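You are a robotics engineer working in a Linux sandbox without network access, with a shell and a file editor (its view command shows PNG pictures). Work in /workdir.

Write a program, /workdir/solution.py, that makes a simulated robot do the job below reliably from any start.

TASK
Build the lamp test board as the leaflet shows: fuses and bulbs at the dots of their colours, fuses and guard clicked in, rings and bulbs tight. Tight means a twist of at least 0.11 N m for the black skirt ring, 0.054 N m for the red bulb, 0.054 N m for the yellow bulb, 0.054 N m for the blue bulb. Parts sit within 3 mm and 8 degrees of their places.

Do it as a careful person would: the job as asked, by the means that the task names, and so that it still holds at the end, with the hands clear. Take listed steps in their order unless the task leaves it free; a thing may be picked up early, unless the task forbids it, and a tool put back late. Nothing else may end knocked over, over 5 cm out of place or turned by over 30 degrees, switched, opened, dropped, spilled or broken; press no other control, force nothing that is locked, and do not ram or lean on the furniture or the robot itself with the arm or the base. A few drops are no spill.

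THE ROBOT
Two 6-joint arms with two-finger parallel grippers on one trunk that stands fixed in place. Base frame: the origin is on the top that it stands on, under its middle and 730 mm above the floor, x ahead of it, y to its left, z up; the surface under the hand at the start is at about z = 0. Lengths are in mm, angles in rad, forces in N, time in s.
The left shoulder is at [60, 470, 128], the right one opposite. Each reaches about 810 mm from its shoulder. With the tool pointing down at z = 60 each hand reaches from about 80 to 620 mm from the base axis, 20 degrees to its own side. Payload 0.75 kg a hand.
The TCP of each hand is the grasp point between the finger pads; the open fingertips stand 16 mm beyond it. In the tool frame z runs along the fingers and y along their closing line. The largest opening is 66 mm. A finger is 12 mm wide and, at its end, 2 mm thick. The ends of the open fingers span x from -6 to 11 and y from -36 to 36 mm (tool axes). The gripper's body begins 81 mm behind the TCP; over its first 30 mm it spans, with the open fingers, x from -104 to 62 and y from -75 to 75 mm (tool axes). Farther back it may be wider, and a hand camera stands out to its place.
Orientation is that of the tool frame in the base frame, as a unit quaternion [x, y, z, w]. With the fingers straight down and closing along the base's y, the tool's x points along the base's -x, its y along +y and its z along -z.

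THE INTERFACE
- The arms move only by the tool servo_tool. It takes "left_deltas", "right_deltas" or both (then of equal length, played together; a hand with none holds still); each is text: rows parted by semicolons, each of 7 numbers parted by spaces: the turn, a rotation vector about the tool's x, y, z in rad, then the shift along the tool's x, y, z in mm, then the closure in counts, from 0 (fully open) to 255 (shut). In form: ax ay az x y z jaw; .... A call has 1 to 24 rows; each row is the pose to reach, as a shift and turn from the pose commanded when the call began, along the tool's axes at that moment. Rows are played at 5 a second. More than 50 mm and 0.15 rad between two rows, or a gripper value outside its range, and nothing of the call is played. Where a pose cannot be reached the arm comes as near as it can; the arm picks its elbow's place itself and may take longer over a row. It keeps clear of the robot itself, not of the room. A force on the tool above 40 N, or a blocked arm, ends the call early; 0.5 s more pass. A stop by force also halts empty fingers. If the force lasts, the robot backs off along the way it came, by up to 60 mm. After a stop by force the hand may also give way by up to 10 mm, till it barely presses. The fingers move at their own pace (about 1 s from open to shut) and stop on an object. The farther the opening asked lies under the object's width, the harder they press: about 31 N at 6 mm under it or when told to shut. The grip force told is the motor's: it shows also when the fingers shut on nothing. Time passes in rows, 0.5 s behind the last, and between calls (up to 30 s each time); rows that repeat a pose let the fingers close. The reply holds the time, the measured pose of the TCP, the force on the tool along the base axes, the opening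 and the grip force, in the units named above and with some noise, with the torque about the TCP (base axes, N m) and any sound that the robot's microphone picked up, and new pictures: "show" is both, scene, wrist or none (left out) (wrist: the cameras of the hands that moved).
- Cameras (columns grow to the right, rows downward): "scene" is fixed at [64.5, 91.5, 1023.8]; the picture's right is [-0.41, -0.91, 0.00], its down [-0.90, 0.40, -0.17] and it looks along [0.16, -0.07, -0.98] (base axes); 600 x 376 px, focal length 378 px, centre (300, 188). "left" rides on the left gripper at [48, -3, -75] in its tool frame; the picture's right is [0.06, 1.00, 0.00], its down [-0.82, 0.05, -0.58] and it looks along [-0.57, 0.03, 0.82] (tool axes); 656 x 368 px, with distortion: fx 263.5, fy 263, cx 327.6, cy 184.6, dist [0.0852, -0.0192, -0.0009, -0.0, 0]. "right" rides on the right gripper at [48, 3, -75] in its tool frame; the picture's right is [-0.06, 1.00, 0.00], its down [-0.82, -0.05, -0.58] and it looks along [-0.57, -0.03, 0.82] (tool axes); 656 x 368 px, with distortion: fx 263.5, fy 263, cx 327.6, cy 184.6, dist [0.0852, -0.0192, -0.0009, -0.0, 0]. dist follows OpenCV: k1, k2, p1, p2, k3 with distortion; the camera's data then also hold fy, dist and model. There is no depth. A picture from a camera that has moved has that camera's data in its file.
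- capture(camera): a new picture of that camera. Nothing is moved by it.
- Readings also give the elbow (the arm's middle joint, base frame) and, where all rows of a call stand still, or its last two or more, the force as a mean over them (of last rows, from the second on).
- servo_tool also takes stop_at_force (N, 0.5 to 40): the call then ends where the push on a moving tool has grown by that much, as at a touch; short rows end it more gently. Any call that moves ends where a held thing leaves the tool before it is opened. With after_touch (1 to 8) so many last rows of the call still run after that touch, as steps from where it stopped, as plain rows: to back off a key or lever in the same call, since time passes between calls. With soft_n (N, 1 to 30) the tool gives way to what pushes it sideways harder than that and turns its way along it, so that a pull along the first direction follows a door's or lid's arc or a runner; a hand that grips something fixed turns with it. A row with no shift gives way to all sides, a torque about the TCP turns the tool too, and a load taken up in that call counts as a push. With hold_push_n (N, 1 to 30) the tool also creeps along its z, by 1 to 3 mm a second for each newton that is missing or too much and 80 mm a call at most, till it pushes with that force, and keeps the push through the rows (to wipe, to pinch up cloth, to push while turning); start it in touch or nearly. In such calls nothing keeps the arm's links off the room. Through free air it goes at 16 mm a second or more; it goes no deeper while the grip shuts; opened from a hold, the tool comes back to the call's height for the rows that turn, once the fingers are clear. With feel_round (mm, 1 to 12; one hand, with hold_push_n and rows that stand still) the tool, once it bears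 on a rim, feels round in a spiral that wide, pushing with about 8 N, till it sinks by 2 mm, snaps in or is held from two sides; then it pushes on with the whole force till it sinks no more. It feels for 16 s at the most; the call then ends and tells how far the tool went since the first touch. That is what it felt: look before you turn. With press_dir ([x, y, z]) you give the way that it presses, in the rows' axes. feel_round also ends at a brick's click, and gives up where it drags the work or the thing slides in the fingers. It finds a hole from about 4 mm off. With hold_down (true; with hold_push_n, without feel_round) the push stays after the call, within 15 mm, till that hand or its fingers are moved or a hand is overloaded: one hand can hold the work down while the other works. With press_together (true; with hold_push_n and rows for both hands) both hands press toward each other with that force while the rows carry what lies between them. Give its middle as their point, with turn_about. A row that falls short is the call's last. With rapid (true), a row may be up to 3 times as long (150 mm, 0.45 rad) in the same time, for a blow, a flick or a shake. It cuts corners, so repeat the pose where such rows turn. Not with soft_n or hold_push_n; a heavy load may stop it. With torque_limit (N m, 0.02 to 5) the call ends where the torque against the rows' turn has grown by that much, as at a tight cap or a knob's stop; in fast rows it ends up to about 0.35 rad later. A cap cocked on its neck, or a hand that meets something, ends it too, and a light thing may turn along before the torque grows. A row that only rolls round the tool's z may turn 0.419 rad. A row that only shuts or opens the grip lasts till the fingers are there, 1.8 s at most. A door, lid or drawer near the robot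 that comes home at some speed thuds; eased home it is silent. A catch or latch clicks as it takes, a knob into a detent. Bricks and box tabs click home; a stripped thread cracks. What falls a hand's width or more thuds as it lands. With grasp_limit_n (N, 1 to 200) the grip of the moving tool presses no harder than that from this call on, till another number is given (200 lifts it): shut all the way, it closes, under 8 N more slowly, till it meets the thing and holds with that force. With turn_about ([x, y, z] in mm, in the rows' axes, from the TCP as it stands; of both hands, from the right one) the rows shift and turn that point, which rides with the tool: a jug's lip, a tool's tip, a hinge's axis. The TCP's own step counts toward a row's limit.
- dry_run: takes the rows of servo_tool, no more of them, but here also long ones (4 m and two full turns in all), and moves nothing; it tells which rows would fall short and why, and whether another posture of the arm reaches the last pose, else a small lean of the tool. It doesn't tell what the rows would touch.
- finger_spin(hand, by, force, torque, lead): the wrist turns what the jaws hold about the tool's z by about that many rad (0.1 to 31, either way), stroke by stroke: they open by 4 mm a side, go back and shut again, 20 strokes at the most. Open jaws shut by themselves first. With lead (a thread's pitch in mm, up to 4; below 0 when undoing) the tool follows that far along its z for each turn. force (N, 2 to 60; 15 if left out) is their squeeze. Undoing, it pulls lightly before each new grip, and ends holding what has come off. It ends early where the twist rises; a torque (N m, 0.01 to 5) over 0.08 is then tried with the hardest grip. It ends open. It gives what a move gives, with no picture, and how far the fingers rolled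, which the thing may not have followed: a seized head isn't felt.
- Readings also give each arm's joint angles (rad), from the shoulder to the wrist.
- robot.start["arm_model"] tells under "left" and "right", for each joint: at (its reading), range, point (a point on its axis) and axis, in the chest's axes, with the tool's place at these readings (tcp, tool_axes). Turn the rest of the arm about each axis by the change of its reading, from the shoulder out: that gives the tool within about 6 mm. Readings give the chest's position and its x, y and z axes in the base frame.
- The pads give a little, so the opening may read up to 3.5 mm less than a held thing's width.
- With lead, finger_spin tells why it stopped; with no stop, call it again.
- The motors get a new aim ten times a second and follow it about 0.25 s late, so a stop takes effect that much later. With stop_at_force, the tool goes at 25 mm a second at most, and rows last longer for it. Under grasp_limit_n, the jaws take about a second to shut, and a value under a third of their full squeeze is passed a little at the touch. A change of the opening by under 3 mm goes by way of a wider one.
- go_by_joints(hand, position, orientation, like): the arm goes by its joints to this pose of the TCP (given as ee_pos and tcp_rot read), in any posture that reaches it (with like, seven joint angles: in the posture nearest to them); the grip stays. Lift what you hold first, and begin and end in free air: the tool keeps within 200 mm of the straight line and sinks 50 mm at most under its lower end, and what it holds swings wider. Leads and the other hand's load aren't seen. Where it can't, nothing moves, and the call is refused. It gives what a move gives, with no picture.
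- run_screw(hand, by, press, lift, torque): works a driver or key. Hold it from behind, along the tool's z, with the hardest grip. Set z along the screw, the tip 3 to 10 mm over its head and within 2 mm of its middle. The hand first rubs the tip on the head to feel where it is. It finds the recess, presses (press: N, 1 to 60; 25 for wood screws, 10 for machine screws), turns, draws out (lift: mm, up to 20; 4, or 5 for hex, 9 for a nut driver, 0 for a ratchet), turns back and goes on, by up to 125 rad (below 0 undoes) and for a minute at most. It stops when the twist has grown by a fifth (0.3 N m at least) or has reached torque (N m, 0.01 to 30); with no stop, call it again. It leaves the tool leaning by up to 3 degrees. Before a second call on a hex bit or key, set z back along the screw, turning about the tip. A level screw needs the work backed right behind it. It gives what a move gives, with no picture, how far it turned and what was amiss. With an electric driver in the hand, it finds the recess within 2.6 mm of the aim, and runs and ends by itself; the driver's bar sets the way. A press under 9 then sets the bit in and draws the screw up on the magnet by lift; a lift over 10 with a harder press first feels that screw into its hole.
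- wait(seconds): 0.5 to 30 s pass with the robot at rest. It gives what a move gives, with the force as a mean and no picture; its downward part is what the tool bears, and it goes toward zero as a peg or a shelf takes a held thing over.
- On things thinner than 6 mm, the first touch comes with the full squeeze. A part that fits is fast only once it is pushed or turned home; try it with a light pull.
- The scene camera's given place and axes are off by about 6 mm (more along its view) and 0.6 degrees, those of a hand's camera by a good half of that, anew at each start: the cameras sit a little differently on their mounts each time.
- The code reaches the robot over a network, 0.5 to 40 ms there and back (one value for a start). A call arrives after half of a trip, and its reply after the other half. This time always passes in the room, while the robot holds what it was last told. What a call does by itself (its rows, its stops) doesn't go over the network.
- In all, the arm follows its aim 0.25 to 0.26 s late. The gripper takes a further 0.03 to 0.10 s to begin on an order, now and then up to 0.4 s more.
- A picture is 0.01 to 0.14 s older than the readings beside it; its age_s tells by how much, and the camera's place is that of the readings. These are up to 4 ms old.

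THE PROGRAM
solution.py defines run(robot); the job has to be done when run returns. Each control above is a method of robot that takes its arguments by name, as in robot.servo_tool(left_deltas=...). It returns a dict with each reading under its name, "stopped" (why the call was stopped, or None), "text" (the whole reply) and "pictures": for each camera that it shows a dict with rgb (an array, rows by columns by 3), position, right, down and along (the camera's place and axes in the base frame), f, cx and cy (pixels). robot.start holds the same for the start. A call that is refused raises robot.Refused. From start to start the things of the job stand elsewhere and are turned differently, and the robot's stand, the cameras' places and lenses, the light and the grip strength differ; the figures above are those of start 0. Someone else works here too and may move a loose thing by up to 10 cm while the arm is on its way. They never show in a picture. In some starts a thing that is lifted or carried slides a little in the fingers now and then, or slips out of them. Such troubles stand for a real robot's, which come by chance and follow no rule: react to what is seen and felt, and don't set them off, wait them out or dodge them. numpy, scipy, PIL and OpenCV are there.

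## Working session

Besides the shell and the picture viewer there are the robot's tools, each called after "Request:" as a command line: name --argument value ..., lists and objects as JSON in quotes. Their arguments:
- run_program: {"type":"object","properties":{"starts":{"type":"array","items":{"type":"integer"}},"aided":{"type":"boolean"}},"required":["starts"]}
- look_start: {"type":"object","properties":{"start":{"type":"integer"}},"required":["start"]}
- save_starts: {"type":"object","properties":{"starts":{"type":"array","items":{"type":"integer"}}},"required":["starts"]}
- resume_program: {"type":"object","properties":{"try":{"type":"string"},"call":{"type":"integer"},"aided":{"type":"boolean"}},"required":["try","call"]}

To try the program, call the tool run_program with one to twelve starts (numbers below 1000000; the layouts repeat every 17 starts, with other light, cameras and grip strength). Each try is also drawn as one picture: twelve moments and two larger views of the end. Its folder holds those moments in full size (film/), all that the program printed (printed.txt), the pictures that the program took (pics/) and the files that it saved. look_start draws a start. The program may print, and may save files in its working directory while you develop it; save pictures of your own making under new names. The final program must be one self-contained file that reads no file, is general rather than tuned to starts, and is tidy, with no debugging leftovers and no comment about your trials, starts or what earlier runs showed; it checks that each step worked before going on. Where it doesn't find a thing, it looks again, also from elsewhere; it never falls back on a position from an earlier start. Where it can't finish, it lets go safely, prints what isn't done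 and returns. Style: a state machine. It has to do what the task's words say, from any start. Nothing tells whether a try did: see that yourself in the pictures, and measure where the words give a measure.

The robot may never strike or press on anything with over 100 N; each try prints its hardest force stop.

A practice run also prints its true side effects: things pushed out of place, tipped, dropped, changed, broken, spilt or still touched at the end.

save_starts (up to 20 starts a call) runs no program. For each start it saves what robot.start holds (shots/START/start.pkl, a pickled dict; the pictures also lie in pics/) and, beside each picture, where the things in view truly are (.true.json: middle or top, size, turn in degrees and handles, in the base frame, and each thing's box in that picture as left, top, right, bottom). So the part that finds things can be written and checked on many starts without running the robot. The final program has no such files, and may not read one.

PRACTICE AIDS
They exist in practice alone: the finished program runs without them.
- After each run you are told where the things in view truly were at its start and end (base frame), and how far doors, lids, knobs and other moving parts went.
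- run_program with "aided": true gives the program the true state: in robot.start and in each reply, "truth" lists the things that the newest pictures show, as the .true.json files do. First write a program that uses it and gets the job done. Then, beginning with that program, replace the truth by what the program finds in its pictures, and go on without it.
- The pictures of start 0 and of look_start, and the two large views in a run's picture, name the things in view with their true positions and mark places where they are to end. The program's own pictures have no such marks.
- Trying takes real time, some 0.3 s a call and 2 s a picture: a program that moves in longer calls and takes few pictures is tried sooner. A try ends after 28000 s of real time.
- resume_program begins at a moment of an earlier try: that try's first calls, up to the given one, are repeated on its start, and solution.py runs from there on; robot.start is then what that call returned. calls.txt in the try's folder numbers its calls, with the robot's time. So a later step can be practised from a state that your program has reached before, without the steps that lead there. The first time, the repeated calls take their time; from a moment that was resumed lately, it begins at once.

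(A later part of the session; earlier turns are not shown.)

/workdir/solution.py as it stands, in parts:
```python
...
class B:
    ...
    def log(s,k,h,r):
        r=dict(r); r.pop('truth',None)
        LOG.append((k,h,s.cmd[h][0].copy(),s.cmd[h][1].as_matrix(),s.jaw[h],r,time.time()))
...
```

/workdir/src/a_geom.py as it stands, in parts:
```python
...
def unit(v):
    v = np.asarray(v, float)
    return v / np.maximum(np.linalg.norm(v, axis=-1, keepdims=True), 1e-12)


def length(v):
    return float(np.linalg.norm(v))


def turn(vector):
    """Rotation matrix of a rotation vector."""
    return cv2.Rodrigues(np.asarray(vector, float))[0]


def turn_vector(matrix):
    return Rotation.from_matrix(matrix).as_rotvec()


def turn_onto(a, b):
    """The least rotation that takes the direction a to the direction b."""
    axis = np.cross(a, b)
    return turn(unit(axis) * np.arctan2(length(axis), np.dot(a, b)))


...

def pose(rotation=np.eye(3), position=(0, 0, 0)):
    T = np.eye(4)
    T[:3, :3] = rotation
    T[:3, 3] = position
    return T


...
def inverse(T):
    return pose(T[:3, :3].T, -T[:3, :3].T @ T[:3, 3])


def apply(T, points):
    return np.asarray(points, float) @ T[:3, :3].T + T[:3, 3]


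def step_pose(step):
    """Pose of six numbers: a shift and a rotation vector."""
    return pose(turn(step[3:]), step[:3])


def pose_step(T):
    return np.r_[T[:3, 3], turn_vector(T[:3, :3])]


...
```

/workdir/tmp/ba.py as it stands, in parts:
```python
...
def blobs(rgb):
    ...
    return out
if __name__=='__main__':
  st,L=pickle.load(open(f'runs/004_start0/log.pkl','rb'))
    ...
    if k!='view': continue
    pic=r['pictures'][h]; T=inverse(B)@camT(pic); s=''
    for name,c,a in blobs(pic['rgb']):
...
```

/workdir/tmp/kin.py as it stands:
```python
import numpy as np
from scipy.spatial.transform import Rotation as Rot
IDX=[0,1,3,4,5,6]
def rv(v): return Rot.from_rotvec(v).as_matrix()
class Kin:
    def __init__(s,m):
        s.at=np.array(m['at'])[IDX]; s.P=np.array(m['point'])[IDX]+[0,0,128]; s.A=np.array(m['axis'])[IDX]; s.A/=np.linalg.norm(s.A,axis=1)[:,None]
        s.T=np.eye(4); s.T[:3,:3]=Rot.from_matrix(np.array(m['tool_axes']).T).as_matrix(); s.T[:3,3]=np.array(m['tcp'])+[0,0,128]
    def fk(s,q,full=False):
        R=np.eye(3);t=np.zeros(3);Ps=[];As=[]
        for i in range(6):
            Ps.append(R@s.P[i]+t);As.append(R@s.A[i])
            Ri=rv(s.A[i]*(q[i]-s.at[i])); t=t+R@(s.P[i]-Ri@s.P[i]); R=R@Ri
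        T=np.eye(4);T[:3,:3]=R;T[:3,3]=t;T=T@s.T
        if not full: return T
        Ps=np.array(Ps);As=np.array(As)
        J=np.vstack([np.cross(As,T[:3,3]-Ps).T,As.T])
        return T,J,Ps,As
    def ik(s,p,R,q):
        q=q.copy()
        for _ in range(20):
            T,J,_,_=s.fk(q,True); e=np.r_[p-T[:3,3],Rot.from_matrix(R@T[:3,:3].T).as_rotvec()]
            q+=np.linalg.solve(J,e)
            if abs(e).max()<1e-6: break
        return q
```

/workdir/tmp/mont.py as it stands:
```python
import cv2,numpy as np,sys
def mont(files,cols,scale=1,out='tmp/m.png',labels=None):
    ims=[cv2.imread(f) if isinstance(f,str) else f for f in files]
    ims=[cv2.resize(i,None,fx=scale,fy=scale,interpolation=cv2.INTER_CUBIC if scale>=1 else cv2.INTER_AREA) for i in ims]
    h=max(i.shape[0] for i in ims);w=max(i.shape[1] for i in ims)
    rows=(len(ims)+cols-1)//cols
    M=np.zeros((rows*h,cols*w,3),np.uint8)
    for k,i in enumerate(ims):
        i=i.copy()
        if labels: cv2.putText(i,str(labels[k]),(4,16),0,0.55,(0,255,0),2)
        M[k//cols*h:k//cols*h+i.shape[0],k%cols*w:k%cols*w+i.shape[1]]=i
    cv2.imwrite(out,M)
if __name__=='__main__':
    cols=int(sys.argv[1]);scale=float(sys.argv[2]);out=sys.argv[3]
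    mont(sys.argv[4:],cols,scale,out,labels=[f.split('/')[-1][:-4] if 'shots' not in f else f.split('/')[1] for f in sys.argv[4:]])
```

```bash
cd /workdir; cat > src/b_view.py <<'E'
from a_geom import *

# ---------------------------------------------------------------- pictures

BRIGHT = np.array([1.0, 1.0, 1.0]) / 3 ** 0.5
ANY = np.zeros(3)


class View:
    """A picture, its lens, the pose of its camera and what is hidden in it."""

    def __init__(self, picture):
        self.rgb = np.asarray(picture["rgb"], np.uint8)
        self.rows, self.columns = self.rgb.shape[:2]
        self.focal = np.array([picture["f"], picture.get("fy", picture["f"])], float)
        self.centre = np.array([picture["cx"], picture["cy"]], float) - 0.5
        self.dist = np.array(picture.get("dist", np.zeros(5)), float)
        axes = np.c_[picture["right"], picture["down"], picture["along"]]
        self.told = pose(Rotation.from_matrix(axes).as_matrix(), picture["position"])
        self.camera = self.told
        smooth = cv2.GaussianBlur(self.rgb.astype(np.float32), (0, 0), 0.6)
        self.tone = np.sqrt(smooth + 8.0)
        self.hidden = np.zeros((self.rows, self.columns), np.uint8)

    def image_of(self, local):
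        """Pixels of points given in the camera's axes."""
        depth = np.maximum(local[..., 2], 1.0)
        x = np.clip(local[..., 0] / depth, -1.7, 1.7)
        y = np.clip(local[..., 1] / depth, -1.1, 1.1)
        k1, k2, p1, p2, k3 = self.dist
        r2 = x * x + y * y
        scale = 1 + r2 * (k1 + r2 * (k2 + r2 * k3))
        u = x * scale + 2 * p1 * x * y + p2 * (r2 + 2 * x * x)
        v = y * scale + p1 * (r2 + 2 * y * y) + 2 * p2 * x * y
        return np.stack([u, v], -1) * self.focal + self.centre

    def project(self, points):
        return self.image_of(apply(inverse(self.camera), points))

    def local_rays(self, pixels):
        flat = ((np.asarray(pixels, float) - self.centre) / self.focal).reshape(-1, 1, 2)
        flat = cv2.undistortPoints(flat, np.eye(3), self.dist).reshape(-1, 2)
        return unit(np.c_[flat, np.ones(len(flat))]).reshape(np.shape(pixels)[:-1] + (3,))

    def rays(self, pixels):
        return self.local_rays(pixels) @ self.camera[:3, :3].T

    def on_level(self, pixels, height):
        """Where the pixels' rays meet the level plane at this height."""
        rays, eye = self.rays(pixels), self.camera[:3, 3]
        return eye + rays * ((height - eye[2]) / np.minimum(rays[..., 2:], -0.02))

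    def sample(self, image, pixels, how=cv2.INTER_LINEAR):
        flat = np.asarray(pixels, np.float32).reshape(-1, 2)
        count = len(flat)
        grid = np.resize(flat, (count // 1024 + 1, min(max(count, 1), 1024), 2))
        values = cv2.remap(image, grid, None, how, borderMode=cv2.BORDER_REPLICATE)
        values = values.reshape((-1,) + image.shape[2:])[:count]
        return values.reshape(np.shape(pixels)[:-1] + image.shape[2:])

    def shows(self, pixels, hidden=None):
        u, v = pixels[..., 0], pixels[..., 1]
        inside = (u > 2) & (v > 2) & (u < self.columns - 3) & (v < self.rows - 3)
        mask = self.hidden if hidden is None else hidden
        return inside & (self.sample(mask, pixels, cv2.INTER_NEAREST) == 0)

    def cover(self, mask, local, grow=2):
        """Marks the convex body with these corners (camera axes) in a mask."""
        if local[:, 2].max() < 5:
            return
        flat = (local[:, :2] / np.maximum(local[:, 2:], 2.0)).astype(np.float32)
        frame = np.float32([[-1.5, -0.9], [1.5, -0.9], [1.5, 0.9], [-1.5, 0.9]])
        area, hull = cv2.intersectConvexConvex(cv2.convexHull(flat * 500), frame * 500)
        if area <= 0:
            return
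        hull = hull.reshape(-1, 2) / 500
        share = np.linspace(0, 1, 8, endpoint=False)[None, :, None]
        rim = (hull[:, None] * (1 - share) + np.roll(hull, -1, 0)[:, None] * share).reshape(-1, 2)
        outline = np.round(self.image_of(np.c_[rim, np.ones(len(rim))])).astype(np.int32)
        cv2.fillPoly(mask, [outline], 1)
        if grow:
            cv2.polylines(mask, [outline], True, 1, 2 * grow)


class Edges:
    """Points on edges: place, direction, the side that is 'inside' and the colour change toward it."""

    def __init__(self, points, along, inward, change=ANY, weight=1.0):
        self.points = np.asarray(points, float).reshape(-1, 3)
        self.along = np.broadcast_to(along, self.points.shape)
        self.inward = np.broadcast_to(inward, self.points.shape)
        self.change = np.broadcast_to(change, self.points.shape)
        self.weight = np.broadcast_to(weight, len(self.points))

    def fields(self):
        return self.points, self.along, self.inward, self.change, self.weight

    def __len__(self):
        return len(self.points)

    def __getitem__(self, keep):
        return Edges(*(field[keep] for field in self.fields()))

    def moved(self, T):
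        R = T[:3, :3]
        return Edges(apply(T, self.points), self.along @ R.T, self.inward @ R.T, self.change, self.weight)


def joined(parts):
    return Edges(*(np.concatenate(field) for field in zip(*(part.fields() for part in parts))))


def line(a, b, inward, change=ANY, step=2.0, weight=1.0):
    a, b = np.asarray(a, float), np.asarray(b, float)
    count = max(1, round(length(b - a) / step))
    share = (np.arange(count)[:, None] + 0.5) / count
    return Edges(a + share * (b - a), unit(b - a), inward, change, weight)


def circle(centre, radius, change=ANY, count=32, weight=1.0, axes=(X, Y)):
    angle = (np.arange(count)[:, None] + 0.5) * 2 * np.pi / count
    out = np.cos(angle) * axes[0] + np.sin(angle) * axes[1]
    along = np.cos(angle) * axes[1] - np.sin(angle) * axes[0]
    return Edges(np.asarray(centre, float) + radius * out, along, -out, change, weight)


def rectangle(centre, half_x, half_y, change=ANY, step=2.0, weight=1.0):
    centre = np.asarray(centre, float)
    sides = []
    for sign in (-1, 1):
        for u, v, a, b in ((X, Y, half_x, half_y), (Y, X, half_y, half_x)):
            middle = centre + sign * b * v
            sides.append(line(middle - (a - 0.7) * u, middle + (a - 0.7) * u, -sign * v, change, step, weight))
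    return joined(sides)


def flanks(eye, a, b, radius, change=ANY, step=2.0, weight=1.0):
    """The two lines where a cylinder from a to b turns away from the eye."""
    a, b = np.asarray(a, float), np.asarray(b, float)
    axis = unit(b - a)
    toward = eye - a - axis * np.dot(eye - a, axis)
    cosine = min(radius / max(length(toward), 1e-6), 1.0)
    lines = []
    for sign in (-1, 1):
        out = cosine * unit(toward) + sign * np.sqrt(1 - cosine ** 2) * np.cross(axis, unit(toward))
        lines.append(line(a + radius * out, b + radius * out, -out, change, step, weight))
    return joined(lines)[:None if cosine < 0.9 else 0]


def ball_rim(eye, centre, radius, change=ANY, count=48):
    toward = eye - np.asarray(centre, float)
    cosine = radius / length(toward)
    u = unit(np.cross(toward, [0.31, 0.57, 0.13]))
    v = np.cross(unit(toward), u)
    middle = centre + unit(toward) * radius * cosine
    return circle(middle, radius * np.sqrt(max(1 - cosine ** 2, 0.01)), change, count, axes=(u, v))


class Match:
    """The steps of colour that a picture shows across a model's edges."""

    STEP = 0.5
    FAINT = 0.09

    def __init__(self, view, edges, local, reach, hidden=None):
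        seen = edges.moved(local)
        pixels = view.image_of(seen.points)
        keep = view.shows(pixels, hidden) & (seen.points[:, 2] > 10)
        self.view, self.edges, self.pixels = view, edges[keep], pixels[keep]
        seen = seen[keep]
        along = unit(view.image_of(seen.points + 0.2 * seen.along) - self.pixels)
        normal = np.c_[-along[:, 1], along[:, 0]]
        inward = view.image_of(seen.points + 0.2 * seen.inward) - self.pixels
        self.normal = normal * np.where((normal * inward).sum(1) < 0, -1, 1)[:, None]
        steps = np.arange(-reach - 1.5, reach + 1.6, self.STEP)
        path = self.pixels[:, None] + steps[None, :, None] * self.normal[:, None]
        tone = sum(view.sample(view.tone, path + side * along[:, None]) for side in (-1.2, 0, 1.2)) / 3
        light = tone ** 2
        rise = (light[:, 3:] - light[:, :-3]) / (3 * self.STEP)
        slope = self.measure(rise)
        strength = self.measure((tone[:, 3:] - tone[:, :-3]) / (3 * self.STEP))[:, 1:-1]
        before, here, after = slope[:, :-2], slope[:, 1:-1], slope[:, 2:]
        peak = (here >= before) & (here > after) & (strength > self.FAINT)
        peak &= view.shows(path[:, 2:-3], hidden)
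        bend = np.minimum(before - 2 * here + after, -1e-6)
        self.offset = steps[2:-3] + self.STEP * (0.5 + np.clip(0.5 * (before - after) / bend, -0.5, 0.5))
        self.strength = np.where(peak, strength, 0.0)

    def __len__(self):
        return len(self.pixels)

    def across(self, local):
        """How far each model point has moved across its edge, in pixels."""
        pixels = self.view.image_of(apply(local, self.edges.points))
        return ((pixels - self.pixels) * self.normal).sum(1)

    def nearest(self, across, scale):
        """For each point the miss of the likeliest step, and how much it counts."""
        miss = self.offset - across[:, None]
        merit = self.strength / (self.strength + 0.5) / (1 + (miss / scale) ** 2)
        rows, best = np.arange(len(miss)), merit.argmax(1)
        miss, merit = miss[rows, best], merit[rows, best]
        return miss, merit / (1 + (miss / scale) ** 2) * self.edges.weight

    def support(self, local):
        """The share of the model's edges that the picture confirms."""
        near = np.abs(self.offset - self.across(local)[:, None]) < 1.0
        strength = (self.strength * near).max(1)
        return float(np.average(np.minimum(strength / 0.25, 1.0), weights=self.edges.weight))


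class Fit:
    """A model's pose in the camera's axes, moved till its edges lie on those of the picture.

    place(values) gives that pose; spread tells how far each value is expected to be from zero.
    """

    def __init__(self, view, edges_for, place, spread, reaches=(8, 4, 2.5), hidden=None, start=None):
        spread = np.asarray(spread, float)
        values = np.zeros(len(spread)) if start is None else np.array(start, float)
        nudges = np.diag(np.minimum(spread, 1.0) * 1e-3)
        self.support, self.count, self.share = 0.0, 0, 0.0
        self.information = np.zeros((len(spread),) * 2)
        for reach in reaches:
            local = place(values)
            edges = edges_for(inverse(local)[:3, 3])
            match = Match(view, edges, local, reach, hidden)
            if len(match) < 8:
                break
            slopes = np.stack([match.across(place(values + d)) / d.sum() for d in nudges], 1)
            origin = values
            for scale in np.geomspace(0.6 * reach, max(0.15 * reach, 0.6), 6):
                miss, weight = match.nearest(slopes @ (values - origin), scale)
                self.information = 2.0 * (slopes.T * weight) @ slopes
                pull = 2.0 * slopes.T @ (weight * miss) - values / spread ** 2
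                values = values + np.linalg.solve(self.information + np.diag(spread ** -2), pull)
        else:
            self.support = match.support(place(values))
            self.count, self.share = len(match), len(match) / len(edges)
        self.match, self.values, self.local = match, values, place(values)
        self.covariance = np.linalg.inv(self.information + np.diag(spread ** -2))
E
cat > tmp/ba2.py <<'E'
import sys,pickle; sys.path[:0]=['tmp','src']
from b_view import *
from ba import blobs,camT,Kc,Dc
from mont import mont
np.set_printoptions(precision=2,suppress=True,linewidth=200)
names=['hy','dx','dy','dr','fx','fy','fr','fz','bx','by']
par=np.array([65,95,-8,5,50,-42,4,22,75,10.])
COL={'r':unit([0.1,-1,-0.3]),'y':unit([0.3,0.8,-0.6]),'b':unit([-0.8,0,0.8])}
COL2={'r':unit([1,0,0]),'y':unit([1,0.8,0]),'b':unit([0,0.4,1])}
def model(p):
    hy,dx,dy,dr,fx,fy,fr,fz,bx,by=p
    E=[rectangle([0,0,18],150,hy,unit([0.5,1,0]),5)]
    for i,c in enumerate('ryb'):
        E+=[circle([(i-1)*dx,dy,18.1],dr,COL[c],20),circle([(i-1)*fx,fy,fz+.1],fr,COL2[c],20)]
    E+=[Edges(e.points*[bx/75,by/10,1]+[0,fy,fz],e.along,e.inward,-BRIGHT) for e in [rectangle([0,0,0],75,10,ANY,4)]]
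    return joined(E)
def vis(E,eye):
    far=((eye-E.points)*E.inward).sum(1)>-8
    far[172:172+120]=True
    return far
def draw(v,E,local,sc=1.5):
    im=cv2.resize(v.rgb[:,:,::-1],None,fx=sc,fy=sc,interpolation=cv2.INTER_CUBIC)
    for u in (v.image_of(apply(local,E.points))+0.5)*sc-0.5: cv2.circle(im,tuple(np.round(u).astype(int)),1,(0,255,0),-1)
    return im
if __name__=='__main__':
  D=[];ims=[]
  M=model(par); print(len(M))
  for run in ['0','11','17','28']:
    st,L=pickle.load(open(f'runs/004_start{run}/log.pkl','rb'))
    t=st['truth'][0]; B=pose(turn(Z*np.radians(t['yaw'])),[*t['centre'][:2],0])
    for n,(k,h,p,R,jaw,r,t) in enumerate(L):
        if h not in r['pictures'] or jaw: continue
        pic=r['pictures'][h]; v=View(pic); T=inverse(B)@v.told
        v.hidden=cv2.dilate(cv2.morphologyEx((v.rgb.max(2)<75).astype(np.uint8),cv2.MORPH_OPEN,np.ones((3,3))),np.ones((7,7)))
        nn,lab=cv2.connectedComponents(v.hidden); v.hidden=np.isin(lab,[x for x in set(lab[-1,:]) if x]).astype(np.uint8)
        dots=np.array([[(i-1)*95,-8,18] for i in range(3)]+[[(i-1)*50,-42,22] for i in range(3)],float)
        bl=blobs(pic['rgb']); best=None
        for name,c,a in bl:
            for j in ('ryb'.index(name),'ryb'.index(name)+3):
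                a_=unit(apply(inverse(T),dots[j])); b_=v.local_rays(c)
                if a_@b_<np.cos(0.2): continue
                L0=pose(turn_onto(a_,b_))@inverse(T)
                f=Fit(v,lambda eye:M[vis(M,eye)],lambda x:L0@step_pose(x),[20,20,20,.1,.1,.1],(16,12,8,4,2.5))
                if best is None or f.support>best.support: best=f
                if best.support>0.85: break
            if best and best.support>0.85: break
        if best and best.support>0.6:
            D.append([run,n,h,k,v,best.local,B,r]); 
            if len(D)%70==1: ims.append(draw(v,best.match.edges,best.local))
  print(len(D))
  for it in range(4):
    H=np.zeros((len(par),)*2);g=np.zeros(len(par));rs=[]
    M=model(par); Ms=[model(par+1e-3*e) for e in np.eye(len(par))]
    for d in D:
        v,L0=d[4],d[5]
        f=Fit(v,lambda eye:M[vis(M,eye)],lambda x:L0@step_pose(x),[20,20,20,.1,.1,.1],(4,3)); d[5]=L0=f.local
        m=f.match; idx=[np.argmin(np.abs(M.points-p).sum(1)) for p in m.edges.points]
        a0=m.across(L0); miss,w=m.nearest(a0,2 if it<2 else 0.8)
        Jp=np.stack([(m.across(L0@step_pose(e*1e-4))-a0)/1e-4 for e in np.eye(6)],1)
        Jg=np.stack([(((v.image_of(apply(L0,Mi.points[idx]))-m.pixels)*m.normal).sum(1)-a0)/1e-3 for Mi in Ms],1)
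        A=(Jp.T*w)@Jp; C=(Jg.T*w)@Jp; Ai=np.linalg.inv(A)
        H+=(Jg.T*w)@Jg-C@Ai@C.T; g+=Jg.T@(w*miss)-C@Ai@Jp.T@(w*miss); rs.append(np.median(abs(miss)))
        if it==3: d.append(f.information); d.append(f.support)
    par=par+np.linalg.solve(H,g); print(dict(zip(names,par.round(2).tolist())),np.mean(rs))
  pickle.dump([[d[0],d[1],d[2],d[3],d[4].told,d[5],d[6],{k:x for k,x in d[7].items() if k!='pictures'},d[8],d[9]] for d in D],open('tmp/poses.pkl','wb'))
  mont(ims[:4],2,1,'tmp/a.png')
E
time python3 tmp/ba2.py
```

```text
376Traceback (most recent call last):
  File "/workdir/tmp/ba2.py", line 43, in <module>
    f=Fit(v,lambda eye:M[vis(M,eye)],lambda x:L0@step_pose(x),[20,20,20,.1,.1,.1],(16,12,8,4,2.5))
  File "/workdir/src/b_view.py", line 227, in __init__
    match = Match(view, edges, local, reach, hidden)
  File "/workdir/src/b_view.py", line 180, in __init__
    slope = self.measure(rise)
            ^^^^^^^^^^^^
AttributeError: 'Match' object has no attribute 'measure'

real	0m0.409s
user	0m0.446s
sys	0m0.076s
```

View /workdir/tmp/a.png

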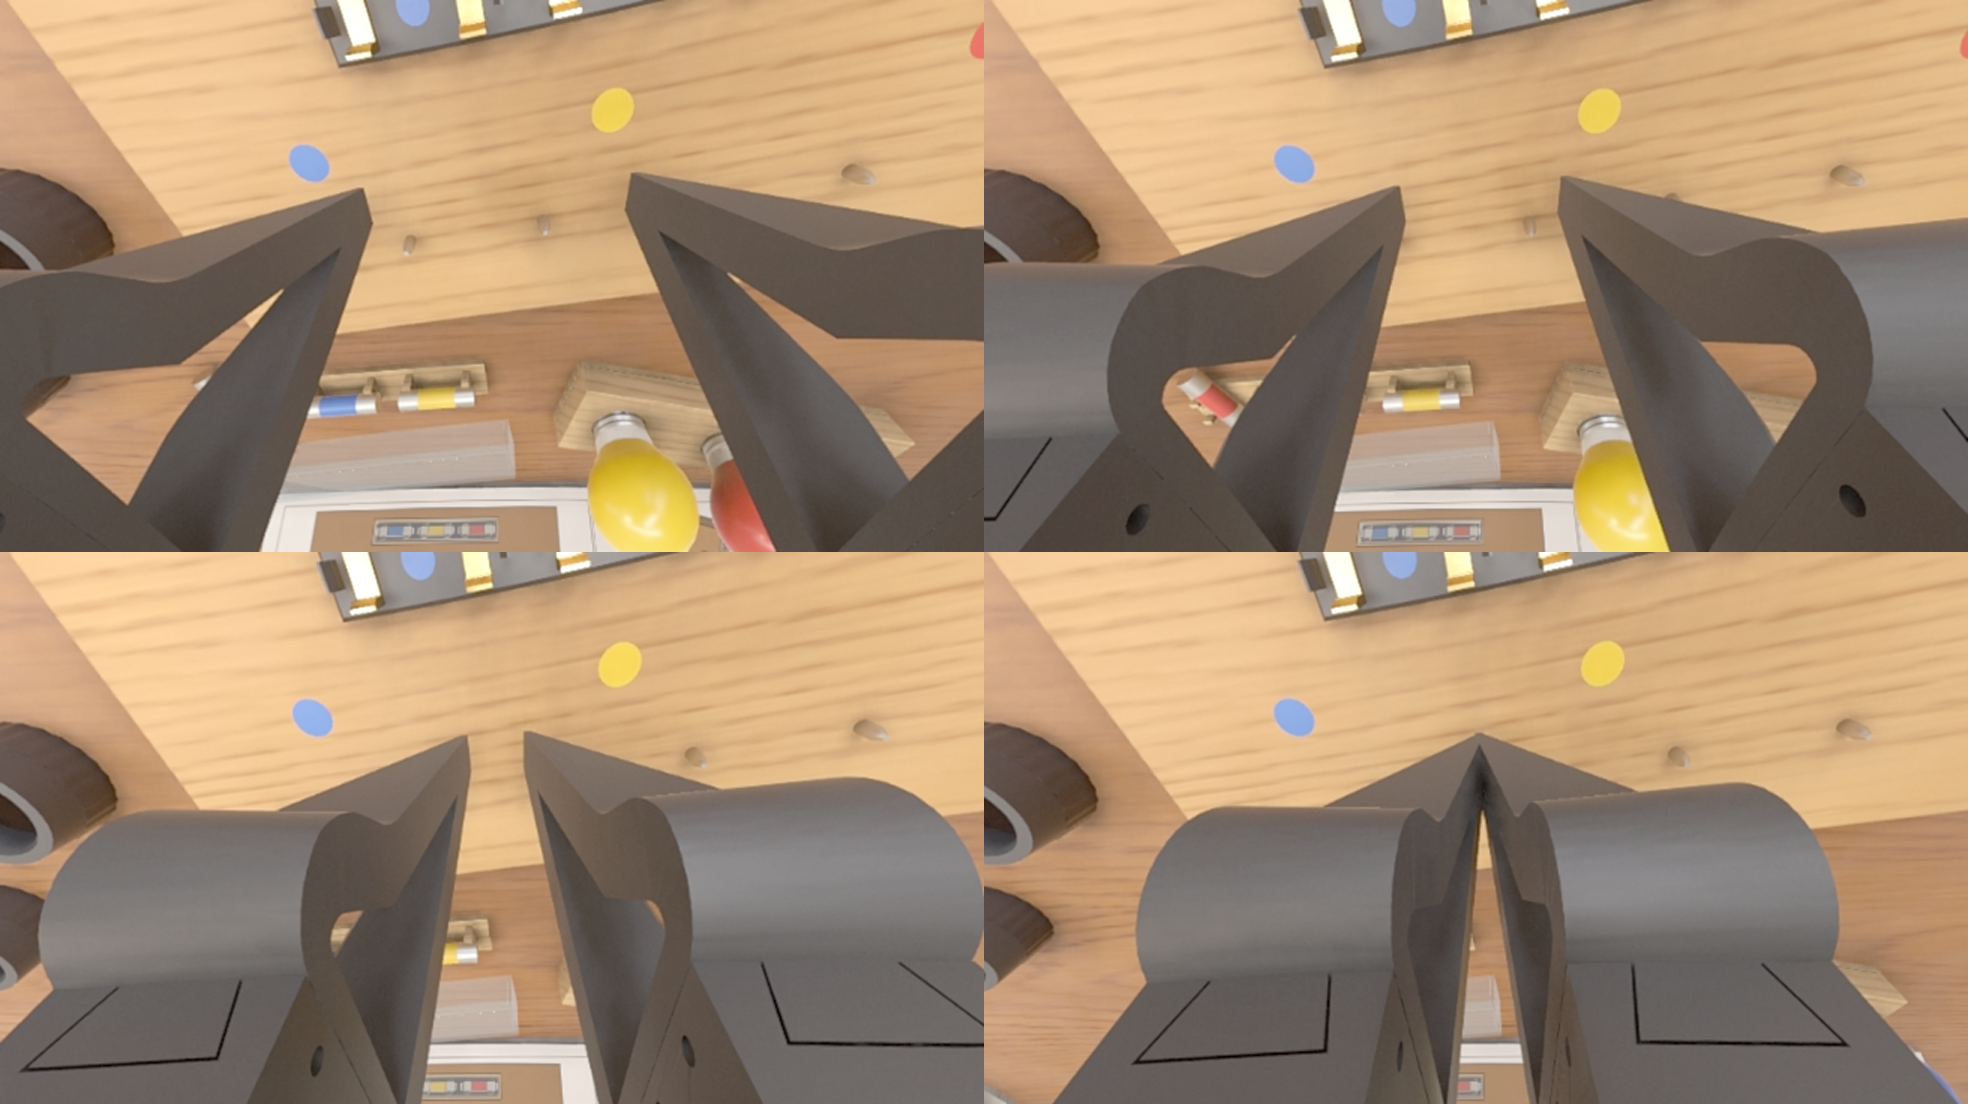

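```bash
cd /workdir; rm -f tmp/a.png; python3 - <<'E'
s=open('src/b_view.py').read()
s=s.replace('''    def across(self, local):''','''    def measure(self, rise):
        """The rise in the colour that each edge expects, or in any colour."""
        change = self.edges.change[:, None]
        return np.where(change.any(2), (rise * change).sum(2), np.linalg.norm(rise, axis=2))

    def across(self, local):''')
open('src/b_view.py','w').write(s)
s=open('tmp/ba2.py').read()
s=s.replace("far[172:172+120]=True","far[172:172+120]=True; far[:172]|=True")
open('tmp/ba2.py','w').write(s)
E
time python3 tmp/ba2.py
```

```text
376
347
{'hy': 64.87, 'dx': 95.61, 'dy': -7.61, 'dr': 5.89, 'fx': 50.23, 'fy': -41.94, 'fr': 4.07, 'fz': 22.85, 'bx': 74.48, 'by': 9.89} 0.31421181687426303
{'hy': 64.84, 'dx': 95.69, 'dy': -7.59, 'dr': 5.97, 'fx': 50.3, 'fy': -41.93, 'fr': 4.09, 'fz': 22.81, 'bx': 74.19, 'by': 9.89} 0.1539311359035364
{'hy': 64.81, 'dx': 95.69, 'dy': -7.59, 'dr': 5.97, 'fx': 50.33, 'fy': -41.91, 'fr': 4.09, 'fz': 22.75, 'bx': 74.1, 'by': 9.9} 0.1366218800244251
{'hy': 64.8, 'dx': 95.69, 'dy': -7.59, 'dr': 5.97, 'fx': 50.33, 'fy': -41.91, 'fr': 4.09, 'fz': 22.73, 'bx': 74.05, 'by': 9.9} 0.13435338863299628
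real	0m30.808s
user	0m29.931s
sys	0m1.503s
```

View /workdir/tmp/a.png

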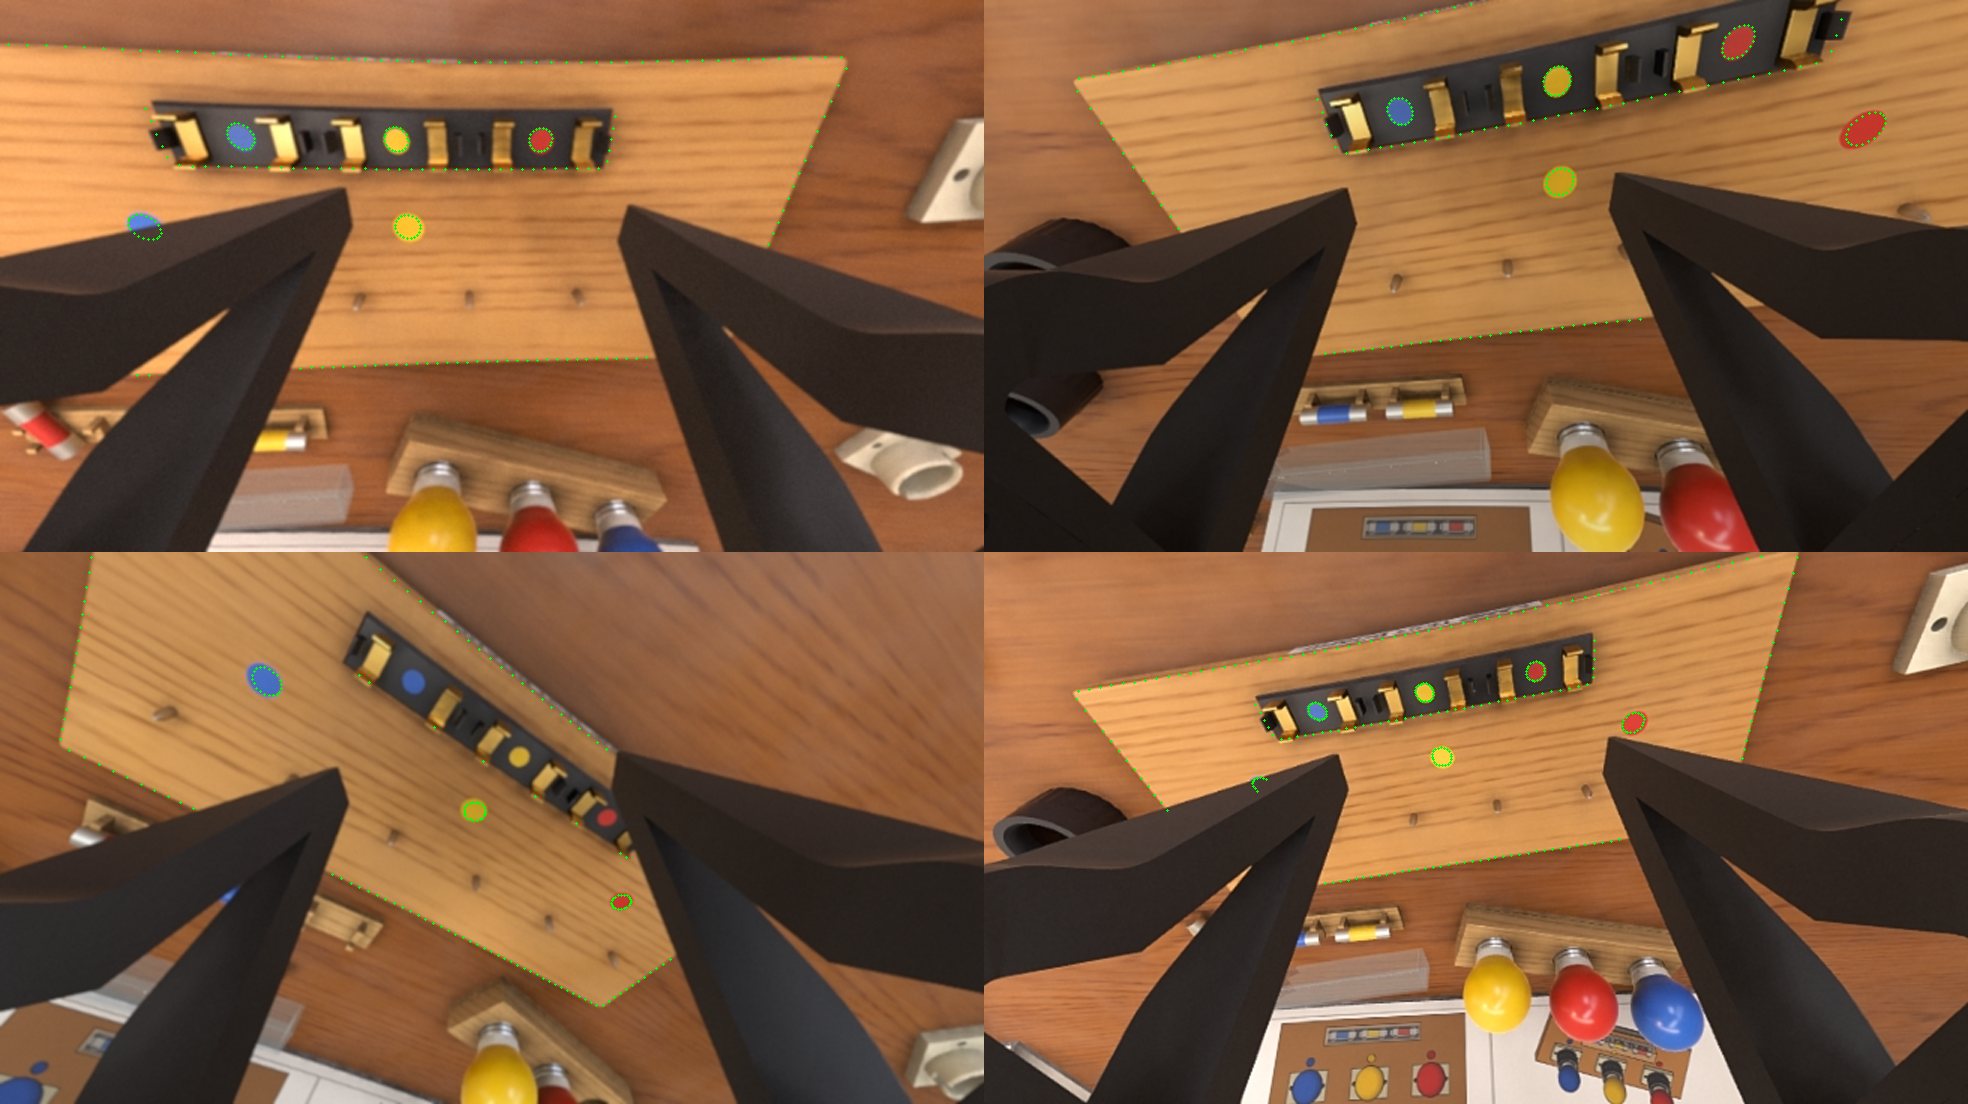

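```bash
cd /workdir; sed -i "s/rectangle(\[0,0,18\],150,hy/rectangle([0,0,18],149.05,hy/" tmp/ba2.py; python3 tmp/ba2.py | tail -1; cat > tmp/kerr.py <<'E'
import sys,pickle; sys.path[:0]=['tmp','src']
from a_geom import *
from kin import Kin,IDX
from scipy.optimize import least_squares
np.set_printoptions(precision=2,suppress=True,linewidth=220)
D=pickle.load(open('tmp/poses.pkl','rb'))
def mount(h):
    s=1 if h=='left' else -1
    al=unit([-0.5744,0.0343*s,0.8178]); r=unit([0.06*s,0.998,0.0]); r=unit(r-al*(r@al))
    return pose(np.c_[r,np.cross(al,r),al],[48,-3*s,-75])
for run in ['0','11','17','28']:
  st,L=pickle.load(open(f'runs/004_start{run}/log.pkl','rb'))
  for h in ['left','right']:
    K=Kin(st['arm_model'][h]); M=mount(h); rows=[]
    for ru,n,hh,k,told,local,B,r,info,sup in D:
        if ru!=run or hh!=h or sup<0.8: continue
        if np.sqrt(np.diag(np.linalg.inv(info)))[3:].max()>0.002: continue
        Tt=told@inverse(M); q=K.ik(Tt[:3,3],Tt[:3,:3],np.array(r[h+'_joint angles'])[IDX]); C=B@inverse(local)
        qc=K.ik(L[n][2],L[n][3],q)
        T,J,Ps,As=K.fk(q,True)
        ms=[((Ps[1]+Ps[2])/2,0.8,1),((Ps[2]+Ps[4])/2,0.7,2),((Ps[4]+T[:3,3])/2,0.8,4)]
        tau=np.array([sum(m*np.cross(c-Ps[j],-Z*9.81e-3)@As[j] for c,m,l in ms if l>=j) for j in range(6)])
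        rows.append((q,C,tau,qc-q,k,Tt))
    Ms=np.mean([pose_step(inverse(M)@inverse(pose(Rotation.from_quat(d[7][h+'_tcp_rot']).as_matrix(),d[7][h+'_ee_pos']))@d[4]) for d in D if d[0]==run and d[2]==h],0)
    raw=np.array([np.r_[(C@inverse(M))[:3,3]-Tt[:3,3],np.degrees(turn_vector((C@inverse(M))[:3,:3]@Tt[:3,:3].T))] for q,C,tau,dq,k,Tt in rows])
    print(run,h,len(rows),'raw',raw.mean(0),raw.std(0),'mount',Ms[:3],Ms[3:]*1000)
    def res(x,mode):
        out=[]
        for q,C,tau,dq,k,Tt in rows:
            qq=q+x[:6]/1000
            if mode>0: qq=qq+tau*x[18:24]/1000
            if mode>1: qq=qq+np.tanh((dq-[0,-.019,-.009,0,0,0])/0.003)*x[24:30]/1000
            T=step_pose(np.r_[x[12:15],0,0,x[17]/1000]*[0.1,0.1,0.1,0,0,1])@K.fk(qq); Cm=C@inverse(M@step_pose(np.r_[x[6:9],x[9:12]/1000]))
            out.append(np.r_[Cm[:3,3]-T[:3,3],100*turn_vector(Cm[:3,:3]@T[:3,:3].T)])
        return np.r_[np.ravel(out),x*0.02]
    for mode in range(3):
        s=least_squares(res,np.zeros(30),args=(mode,),method='lm',max_nfev=130); e=s.fun[:-30].reshape(-1,6)
        print('  ',mode,e.std(0),'off',s.x[:6].round(0),'cam',s.x[6:12].round(1),'flex',s.x[18:24].round(1) if mode else '',s.x[24:].round(1) if mode>1 else '')
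E
time python3 tmp/kerr.py
```

```text
{'hy': 64.39, 'dx': 95.08, 'dy': -7.54, 'dr': 5.94, 'fx': 50.02, 'fy': -41.64, 'fr': 4.06, 'fz': 22.69, 'bx': 73.64, 'by': 9.85} 0.1365815820612288
0 left 3 raw [ 7.37 13.82 -0.3   1.49  4.89  3.26] [0.06 0.12 0.05 0.02 0.02 0.08] mount [ 0.3   0.64 -0.17] [ 0.84  0.47 -0.67]
   0 [0.08 0.08 0.08 0.06 0.04 0.04] off [-14.   5.  16.  38.  14.  14.] cam [ 3.7 15.2 -0.  39.4 12.6 -8.4] flex  
   1 [0.11 0.03 0.05 0.06 0.05 0.04] off [-15.   2.   3.  37.   8.  13.] cam [  1.   16.2  -1.8  38.5   7.  -10.5] flex [ 0.  -0.4  9.5  0.  -0.3  0. ] 
   2 [0.04 0.04 0.01 0.05 0.06 0.03] off [-17.  -0.   3.  36.   7.  10.] cam [ 1.6 16.  -4.9 37.9  4.9 -8.9] flex [ 0.   0.8  8.2  0.  -0.5  0. ] [-0.5 -0.2  0.5 -1.3  0.5 -0.3]
0 right 27 raw [ 1.18  1.1   2.67  0.27 -0.43 -0.48] [0.24 0.2  0.13 0.02 0.03 0.02] mount [-0.33 -0.34  0.82] [ 0.66  0.3  -1.14]
   0 [0.12 0.09 0.09 0.02 0.04 0.03] off [  4.   5.  -4.   0. -11.   4.] cam [-1.2  3.7 -1.8 -4.2 -6.1  1.2] flex  
   1 [0.12 0.09 0.09 0.02 0.05 0.03] off [ 4.  2.  1.  0. -9.  4.] cam [-1.2  3.1 -1.3 -4.  -6.1  1. ] flex [ 0.   0.5 -2.1  0.4  0.1  0. ] 
   2 [0.11 0.09 0.09 0.03 0.05 0.03] off [ 4.  2.  1.  1. -9.  4.] cam [-1.3  3.2 -1.3 -4.4 -6.   1.1] flex [ 0.   0.5 -2.   0.5  0.1  0. ] [-0.1 -0.  -0.  -0.5 -0.2 -0.1]
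11 left 3 raw [ 7.62 -2.59 -7.82  1.32 -2.29 -0.96] [0.19 0.11 0.09 0.03 0.05 0.09] mount [ 0.36  0.1  -0.48] [ 0.74  0.99 -0.45]
   0 [0.12 0.04 0.06 0.03 0.08 0.08] off [  4.   0.   4. -23.   3.   0.] cam [ -4.5  -1.1   8.5 -20.9   6.6   4.8] flex  
   1 [0.13 0.02 0.03 0.03 0.08 0.08] off [  4.   1.   1. -23.   1.   0.] cam [ -5.3  -0.6   8.1 -21.3   5.3   4. ] flex [ 0.  -0.4  2.6 -0.2  0.3  0. ] 
   2 [0.05 0.02 0.01 0.01 0.1  0.04] off [  2.   1.   0. -23.  -1.  -2.] cam [ -3.7   0.3   4.1 -22.    3.2   5.4] flex [0.  1.5 0.  0.  0.3 0. ] [-0.3  0.1  1.8 -0.7  2.9 -0.9]
11 right 26 raw [-1.7  -1.24 -3.31  0.22  2.84 -0.53] [0.32 0.22 0.18 0.05 0.04 0.11] mount [ 0.11 -0.33  0.84] [ 0.64  0.67 -0.71]
   0 [0.21 0.22 0.17 0.05 0.05 0.06] off [-5.  0.  1. 30.  9. -9.] cam [ 2.4  2.4  3.9 18.9  6.1 -7. ] flex  
   1 [0.22 0.21 0.17 0.05 0.05 0.06] off [-5. -5. -7. 30.  7. -9.] cam [ 3.4  2.5  4.6 19.3  5.3 -7. ] flex [ 0.   0.   4.3 -0.1  4.9  0. ] 
   2 [0.18 0.17 0.14 0.06 0.04 0.06] off [-7. -3. -8. 29.  7. -8.] cam [ 2.9  2.   3.3 19.3  6.8 -4.8] flex [ 0.  -0.2  5.  -0.   7.1  0. ] [-0.5 -0.1 -0.3  1.2  0.4 -0.6]
17 left 3 raw [3.81 8.61 3.22 1.88 4.95 3.25] [0.07 0.08 0.14 0.03 0.03 0.12] mount [ 0.47  0.32 -0.31] [1.44 0.27 0.24]
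   0 [0.13 0.14 0.12 0.03 0.06 0.09] off [-14.   4.  14.  38.  19.  14.] cam [-1.3 13.  -3.9 39.1 17.2 -5.5] flex  
   1 [0.16 0.16 0.09 0.02 0.06 0.1 ] off [-16.   3.   2.  38.  15.  13.] cam [-3.6 13.2 -5.4 38.8 12.8 -6.6] flex [ 0.  -0.6  7.7  0.1 -1.8  0. ] 
   2 [0.02 0.07 0.06 0.04 0.05 0.1 ] off [-18.   4.   3.  37.  12.   9.] cam [-6.2 11.6 -5.  38.   9.1 -4.7] flex [ 0.  -1.5  9.5 -0.  -0.3  0. ] [-0.7  0.1 -1.   0.  -6.3  0.2]
17 right 28 raw [-0.98  2.66 -0.21  0.62 -0.57 -0.78] [0.29 0.17 0.14 0.05 0.05 0.03] mount [-0.12 -0.25  0.9 ] [ 1.43  0.03 -0.45]
   0 [0.23 0.16 0.14 0.08 0.06 0.04] off [  5.   3.  -2.   0. -11.   9.] cam [ 0.2 -0.4 -0.7 -5.6 -4.4  8.1] flex  
   1 [0.23 0.16 0.14 0.08 0.06 0.04] off [  4.   2.  -2.   0. -11.   9.] cam [ 0.2 -0.5 -0.5 -5.7 -4.7  7.8] flex [ 0.   0.1 -0.2 -0.6  4.   0. ] 
   2 [0.19 0.14 0.12 0.08 0.06 0.04] off [  4.   2.  -3.   0. -11.   9.] cam [-0.1 -0.3 -0.8 -6.1 -4.   8.4] flex [ 0.   0.1  0.5 -0.5  5.4  0. ] [-0.4 -0.2 -0.2 -0.6 -0.2 -0.5]
28 left 4 raw [-1.42  2.5  -3.07  1.88 -2.37 -1.22] [0.26 0.36 0.17 0.02 0.03 0.14] mount [ 0.16  0.44 -0.09] [0.85 0.14 0.39]
   0 [0.14 0.11 0.05 0.02 0.03 0.06] off [ 10.   4.  11. -25.   0.   2.] cam [  1.   -1.2  -2.3 -23.6   8.6   3.7] flex  
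   1 [0.14 0.08 0.03 0.03 0.03 0.06] off [ 11.   3.   4. -25.  -3.   2.] cam [ -0.7   0.1  -2.4 -24.1   6.5   2.1] flex [ 0.  -0.4  5.   2.  -1.4  0. ] 
   2 [0.1  0.08 0.01 0.03 0.03 0.05] off [ 11.   2.   4. -24.  -2.   3.] cam [ -0.6   0.3  -1.8 -24.5   6.9   0.9] flex [ 0.  -0.5  5.5  1.2 -1.3  0. ] [ 0.2  0.   0.1  0.1  0.1 -0.2]
28 right 25 raw [-1.95 -3.48  2.54  0.55  2.41 -0.74] [0.17 0.13 0.16 0.03 0.03 0.08] mount [-0.33 -0.39  0.72] [ 0.59  0.06 -0.22]
   0 [0.13 0.13 0.15 0.03 0.05 0.06] off [-7. -4.  5. 26.  5. -4.] cam [-1.8  3.1 -0.9 17.2  5.4 -0.6] flex  
   1 [0.13 0.13 0.14 0.03 0.05 0.06] off [-7. -3. -4. 26.  3. -4.] cam [-1.   3.8 -1.2 16.7  6.1  0. ] flex [ 0.  -0.4  4.1  0.1 -1.8  0. ] 
   2 [0.13 0.12 0.14 0.04 0.04 0.06] off [-5. -2. -3. 26.  2. -3.] cam [-1.3  4.4 -0.9 16.4  5.3  0.4] flex [ 0.  -0.5  3.7 -0.  -1.1  0. ] [-0.1  0.1 -0.   2.3  0.2 -0.3]
real	0m8.485s
user	0m8.541s
sys	0m0.140s
```

```bash
cd /workdir; python3 - <<'E'
import pickle,numpy as np
D=pickle.load(open('tmp/poses.pkl','rb'))
print(np.percentile([d[9] for d in D],[5,25,50,75]),np.percentile([np.sqrt(np.diag(np.linalg.inv(d[8])))[3:].max() for d in D if d[3]=='view'],[5,25,50,75,95]))
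E
sed -i 's/max()>0.002/max()>0.007/; s/sup<0.8/sup<0.72/' tmp/kerr.py; python3 tmp/kerr.py | cut -c1-200
```

```text
[0.87984858 0.92217899 0.94760716 0.96815287] [0.00186488 0.00223786 0.00276257 0.00378626 0.00537178]
0 left 27 raw [ 7.22 13.79 -0.32  1.5   4.97  2.96] [0.84 0.85 0.98 0.19 0.37 0.49] mount [ 0.3   0.64 -0.17] [ 0.84  0.47 -0.67]
   0 [0.36 0.23 0.28 0.18 0.32 0.11] off [-48.  -4.  -1.  79.  59.  11.] cam [  0.7  -1.3   2.8  -5.1   3.8 -10.3] flex  
   1 [0.36 0.23 0.27 0.18 0.32 0.11] off [-48.  -3.  11.  79.  59.  11.] cam [  0.7  -1.4   3.   -5.1   3.9 -10.6] flex [ 0.  -0.3 -3.5  2.5  3.4  0. ] 
   2 [0.34 0.22 0.26 0.18 0.32 0.11] off [-48.  -3.   8.  79.  59.  11.] cam [  0.7  -1.3   2.8  -5.2   3.8 -10.4] flex [ 0.  -0.1 -3.   3.7  2.1  0. ] [-0.2 -0.1  0.1 -0.  -0.2 -0.4]
0 right 59 raw [ 0.63  1.95  2.62  0.33 -0.24 -0.48] [1.03 1.65 0.23 0.12 0.43 0.03] mount [-0.33 -0.34  0.82] [ 0.66  0.3  -1.14]
   0 [0.39 0.23 0.2  0.25 0.39 0.05] off [ 2.  7. -5.  3. -8.  4.] cam [-1.4  3.3 -2.7 -8.  -2.8  3.6] flex  
   1 [0.38 0.22 0.19 0.25 0.39 0.05] off [  3.  18. -10.   3. -10.   4.] cam [-1.4  3.9 -3.6 -8.1 -2.5  3.5] flex [ 0.  -1.   1.  -7.  -8.8  0. ] 
   2 [0.37 0.22 0.19 0.25 0.39 0.05] off [  3.  20. -11.   3. -10.   4.] cam [-1.4  4.  -3.7 -8.1 -2.3  3.2] flex [  0.   -1.1   1.   -7.4 -10.2   0. ] [-0.2 -0.  -0.1 -0.3 -0.3 -0. ]
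11 left 28 raw [ 6.53 -1.19 -7.7   1.37 -2.24 -0.75] [2.59 2.86 0.65 0.1  0.38 0.19] mount [ 0.36  0.1  -0.48] [ 0.74  0.99 -0.45]
   0 [0.39 0.26 0.23 0.28 0.42 0.07] off [  7.   6.   3. -43.   3.   7.] cam [-4.1  0.2  3.9 -3.4  2.1 -7.1] flex  
   1 [0.38 0.26 0.22 0.27 0.42 0.07] off [  7.  14.  -3. -43.   3.   7.] cam [-4.1 -0.1  4.4 -3.4  2.1 -7. ] flex [ 0.  -0.8  1.3  5.4  5.   0. ] 
   2 [0.37 0.25 0.21 0.27 0.41 0.06] off [  7.  13.  -3. -43.   4.   7.] cam [-4.1 -0.5  4.9 -3.5  2.2 -6.9] flex [ 0.  -0.9  1.5  3.7  6.8  0. ] [ 0.3  0.2  0.2 -0.1 -0.2 -0.1]
11 right 59 raw [-1.29 -2.59 -3.24  0.23  2.78 -0.33] [1.63 2.34 0.44 0.25 0.26 0.22] mount [ 0.11 -0.33  0.84] [ 0.64  0.67 -0.71]
   0 [0.43 0.25 0.26 0.23 0.43 0.11] off [-20.  -1.   7.  46.   5. -12.] cam [  2.8  -2.9   1.6   3.9   4.2 -11.4] flex  
   1 [0.43 0.25 0.26 0.23 0.43 0.1 ] off [-19.   6.   0.  46.   3. -12.] cam [  2.8  -2.4   0.9   3.9   4.3 -11.6] flex [ 0.  -0.6  1.8 -6.2 -7.6  0. ] 
   2 [0.41 0.22 0.25 0.24 0.42 0.11] off [-19.   7.  -1.  46.   3. -12.] cam [  2.8  -2.2   0.6   3.8   4.4 -11.7] flex [ 0.  -0.8  2.3 -3.9 -7.4  0. ] [-0.4 -0.  -0.2 -0.4  0.1 -0.3]
17 left 28 raw [ 5.52 10.23  2.95  1.71  5.04  2.9 ] [3.42 3.04 0.93 0.22 0.38 0.44] mount [ 0.47  0.32 -0.31] [1.44 0.27 0.24]
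   0 [0.55 0.33 0.28 0.26 0.48 0.13] off [-50.  -6.   2.  79.  57.  12.] cam [-4.3 -3.8 -2.7 -3.7  9.9 -7.4] flex  
   1 [0.54 0.32 0.27 0.27 0.48 0.13] off [-49.  -3.  10.  79.  57.  12.] cam [-4.3 -3.5 -3.  -3.7 10.  -7.6] flex [ 0.  -0.3 -2.7 -2.6 -1.4  0. ] 
   2 [0.53 0.31 0.26 0.27 0.48 0.13] off [-49.  -2.   9.  79.  57.  12.] cam [-4.4 -3.2 -3.5 -3.7  9.9 -7.4] flex [ 0.  -0.2 -2.6 -0.2 -2.9  0. ] [-0.4 -0.1  0.1 -0.   0.  -0.1]
17 right 59 raw [-0.94  2.53 -0.31  0.55 -0.32 -0.77] [0.64 0.27 0.25 0.17 0.54 0.04] mount [-0.12 -0.25  0.9 ] [ 1.43  0.03 -0.45]
   0 [0.42 0.27 0.25 0.26 0.4  0.06] off [ 3.  8. -5.  2. -8.  8.] cam [ 0.1 -0.2 -1.7 -9.1  0.2 10. ] flex  
   1 [0.41 0.25 0.22 0.26 0.4  0.07] off [  4.  24. -17.   2. -13.   8.] cam [ 0.1  0.4 -2.7 -9.2  0.5  9.8] flex [  0.   -1.5   3.3  -5.9 -13.4   0. ] 
   2 [0.38 0.25 0.22 0.26 0.4  0.07] off [  4.  24. -16.   2. -13.   7.] cam [ 0.1  0.7 -3.  -9.2  0.8  9.3] flex [  0.   -1.6   2.9  -2.8 -14.5   0. ] [-0.5 -0.1 -0.1 -0.1 -0.5 -0.1]
28 left 31 raw [ 1.29  1.77 -3.06  1.67 -2.18 -1.07] [3.67 2.85 0.43 0.34 0.43 0.19] mount [ 0.16  0.44 -0.09] [0.85 0.14 0.39]
   0 [0.45 0.32 0.24 0.38 0.5  0.07] off [  8.   7.   3. -42.   4.   5.] cam [ 0.7 -3.8 -4.2 -5.7  7.6 -0.8] flex  
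   1 [0.45 0.32 0.24 0.38 0.49 0.07] off [  9.  11.  -3. -42.   4.   5.] cam [ 0.7 -4.  -4.  -5.8  7.6 -0.6] flex [ 0.  -0.4  1.4 -0.2  4.5  0. ] 
   2 [0.45 0.33 0.24 0.37 0.49 0.07] off [  8.  12.  -3. -42.   4.   5.] cam [ 0.7 -4.  -3.9 -5.8  7.6 -0.7] flex [ 0.  -0.5  1.6  0.3  4.7  0. ] [ 0.1  0.1  0.   0.1  0.  -0.2]
28 right 58 raw [-0.84 -3.74  2.57  0.49  2.57 -0.53] [1.71 0.88 0.36 0.12 0.39 0.22] mount [-0.33 -0.39  0.72] [ 0.59  0.06 -0.22]
   0 [0.47 0.22 0.24 0.25 0.46 0.1 ] off [-21.  -2.   9.  46.   5. -10.] cam [-0.8 -0.5 -3.6 -3.7  8.7 -6.1] flex  
   1 [0.46 0.21 0.23 0.26 0.47 0.1 ] off [-20.  10.  -0.  46.   2. -10.] cam [-0.8  0.2 -4.6 -3.7  9.  -6.3] flex [  0.   -1.    2.   -8.6 -10.2   0. ] 
   2 [0.45 0.21 0.23 0.26 0.47 0.1 ] off [-20.  11.  -2.  46.   2. -11.] cam [-0.8  0.3 -4.8 -3.7  9.1 -6.5] flex [  0.   -1.1   2.5  -6.2 -11.2   0. ] [-0.2  0.1  0.  -0.1  0.1 -0.4]
```

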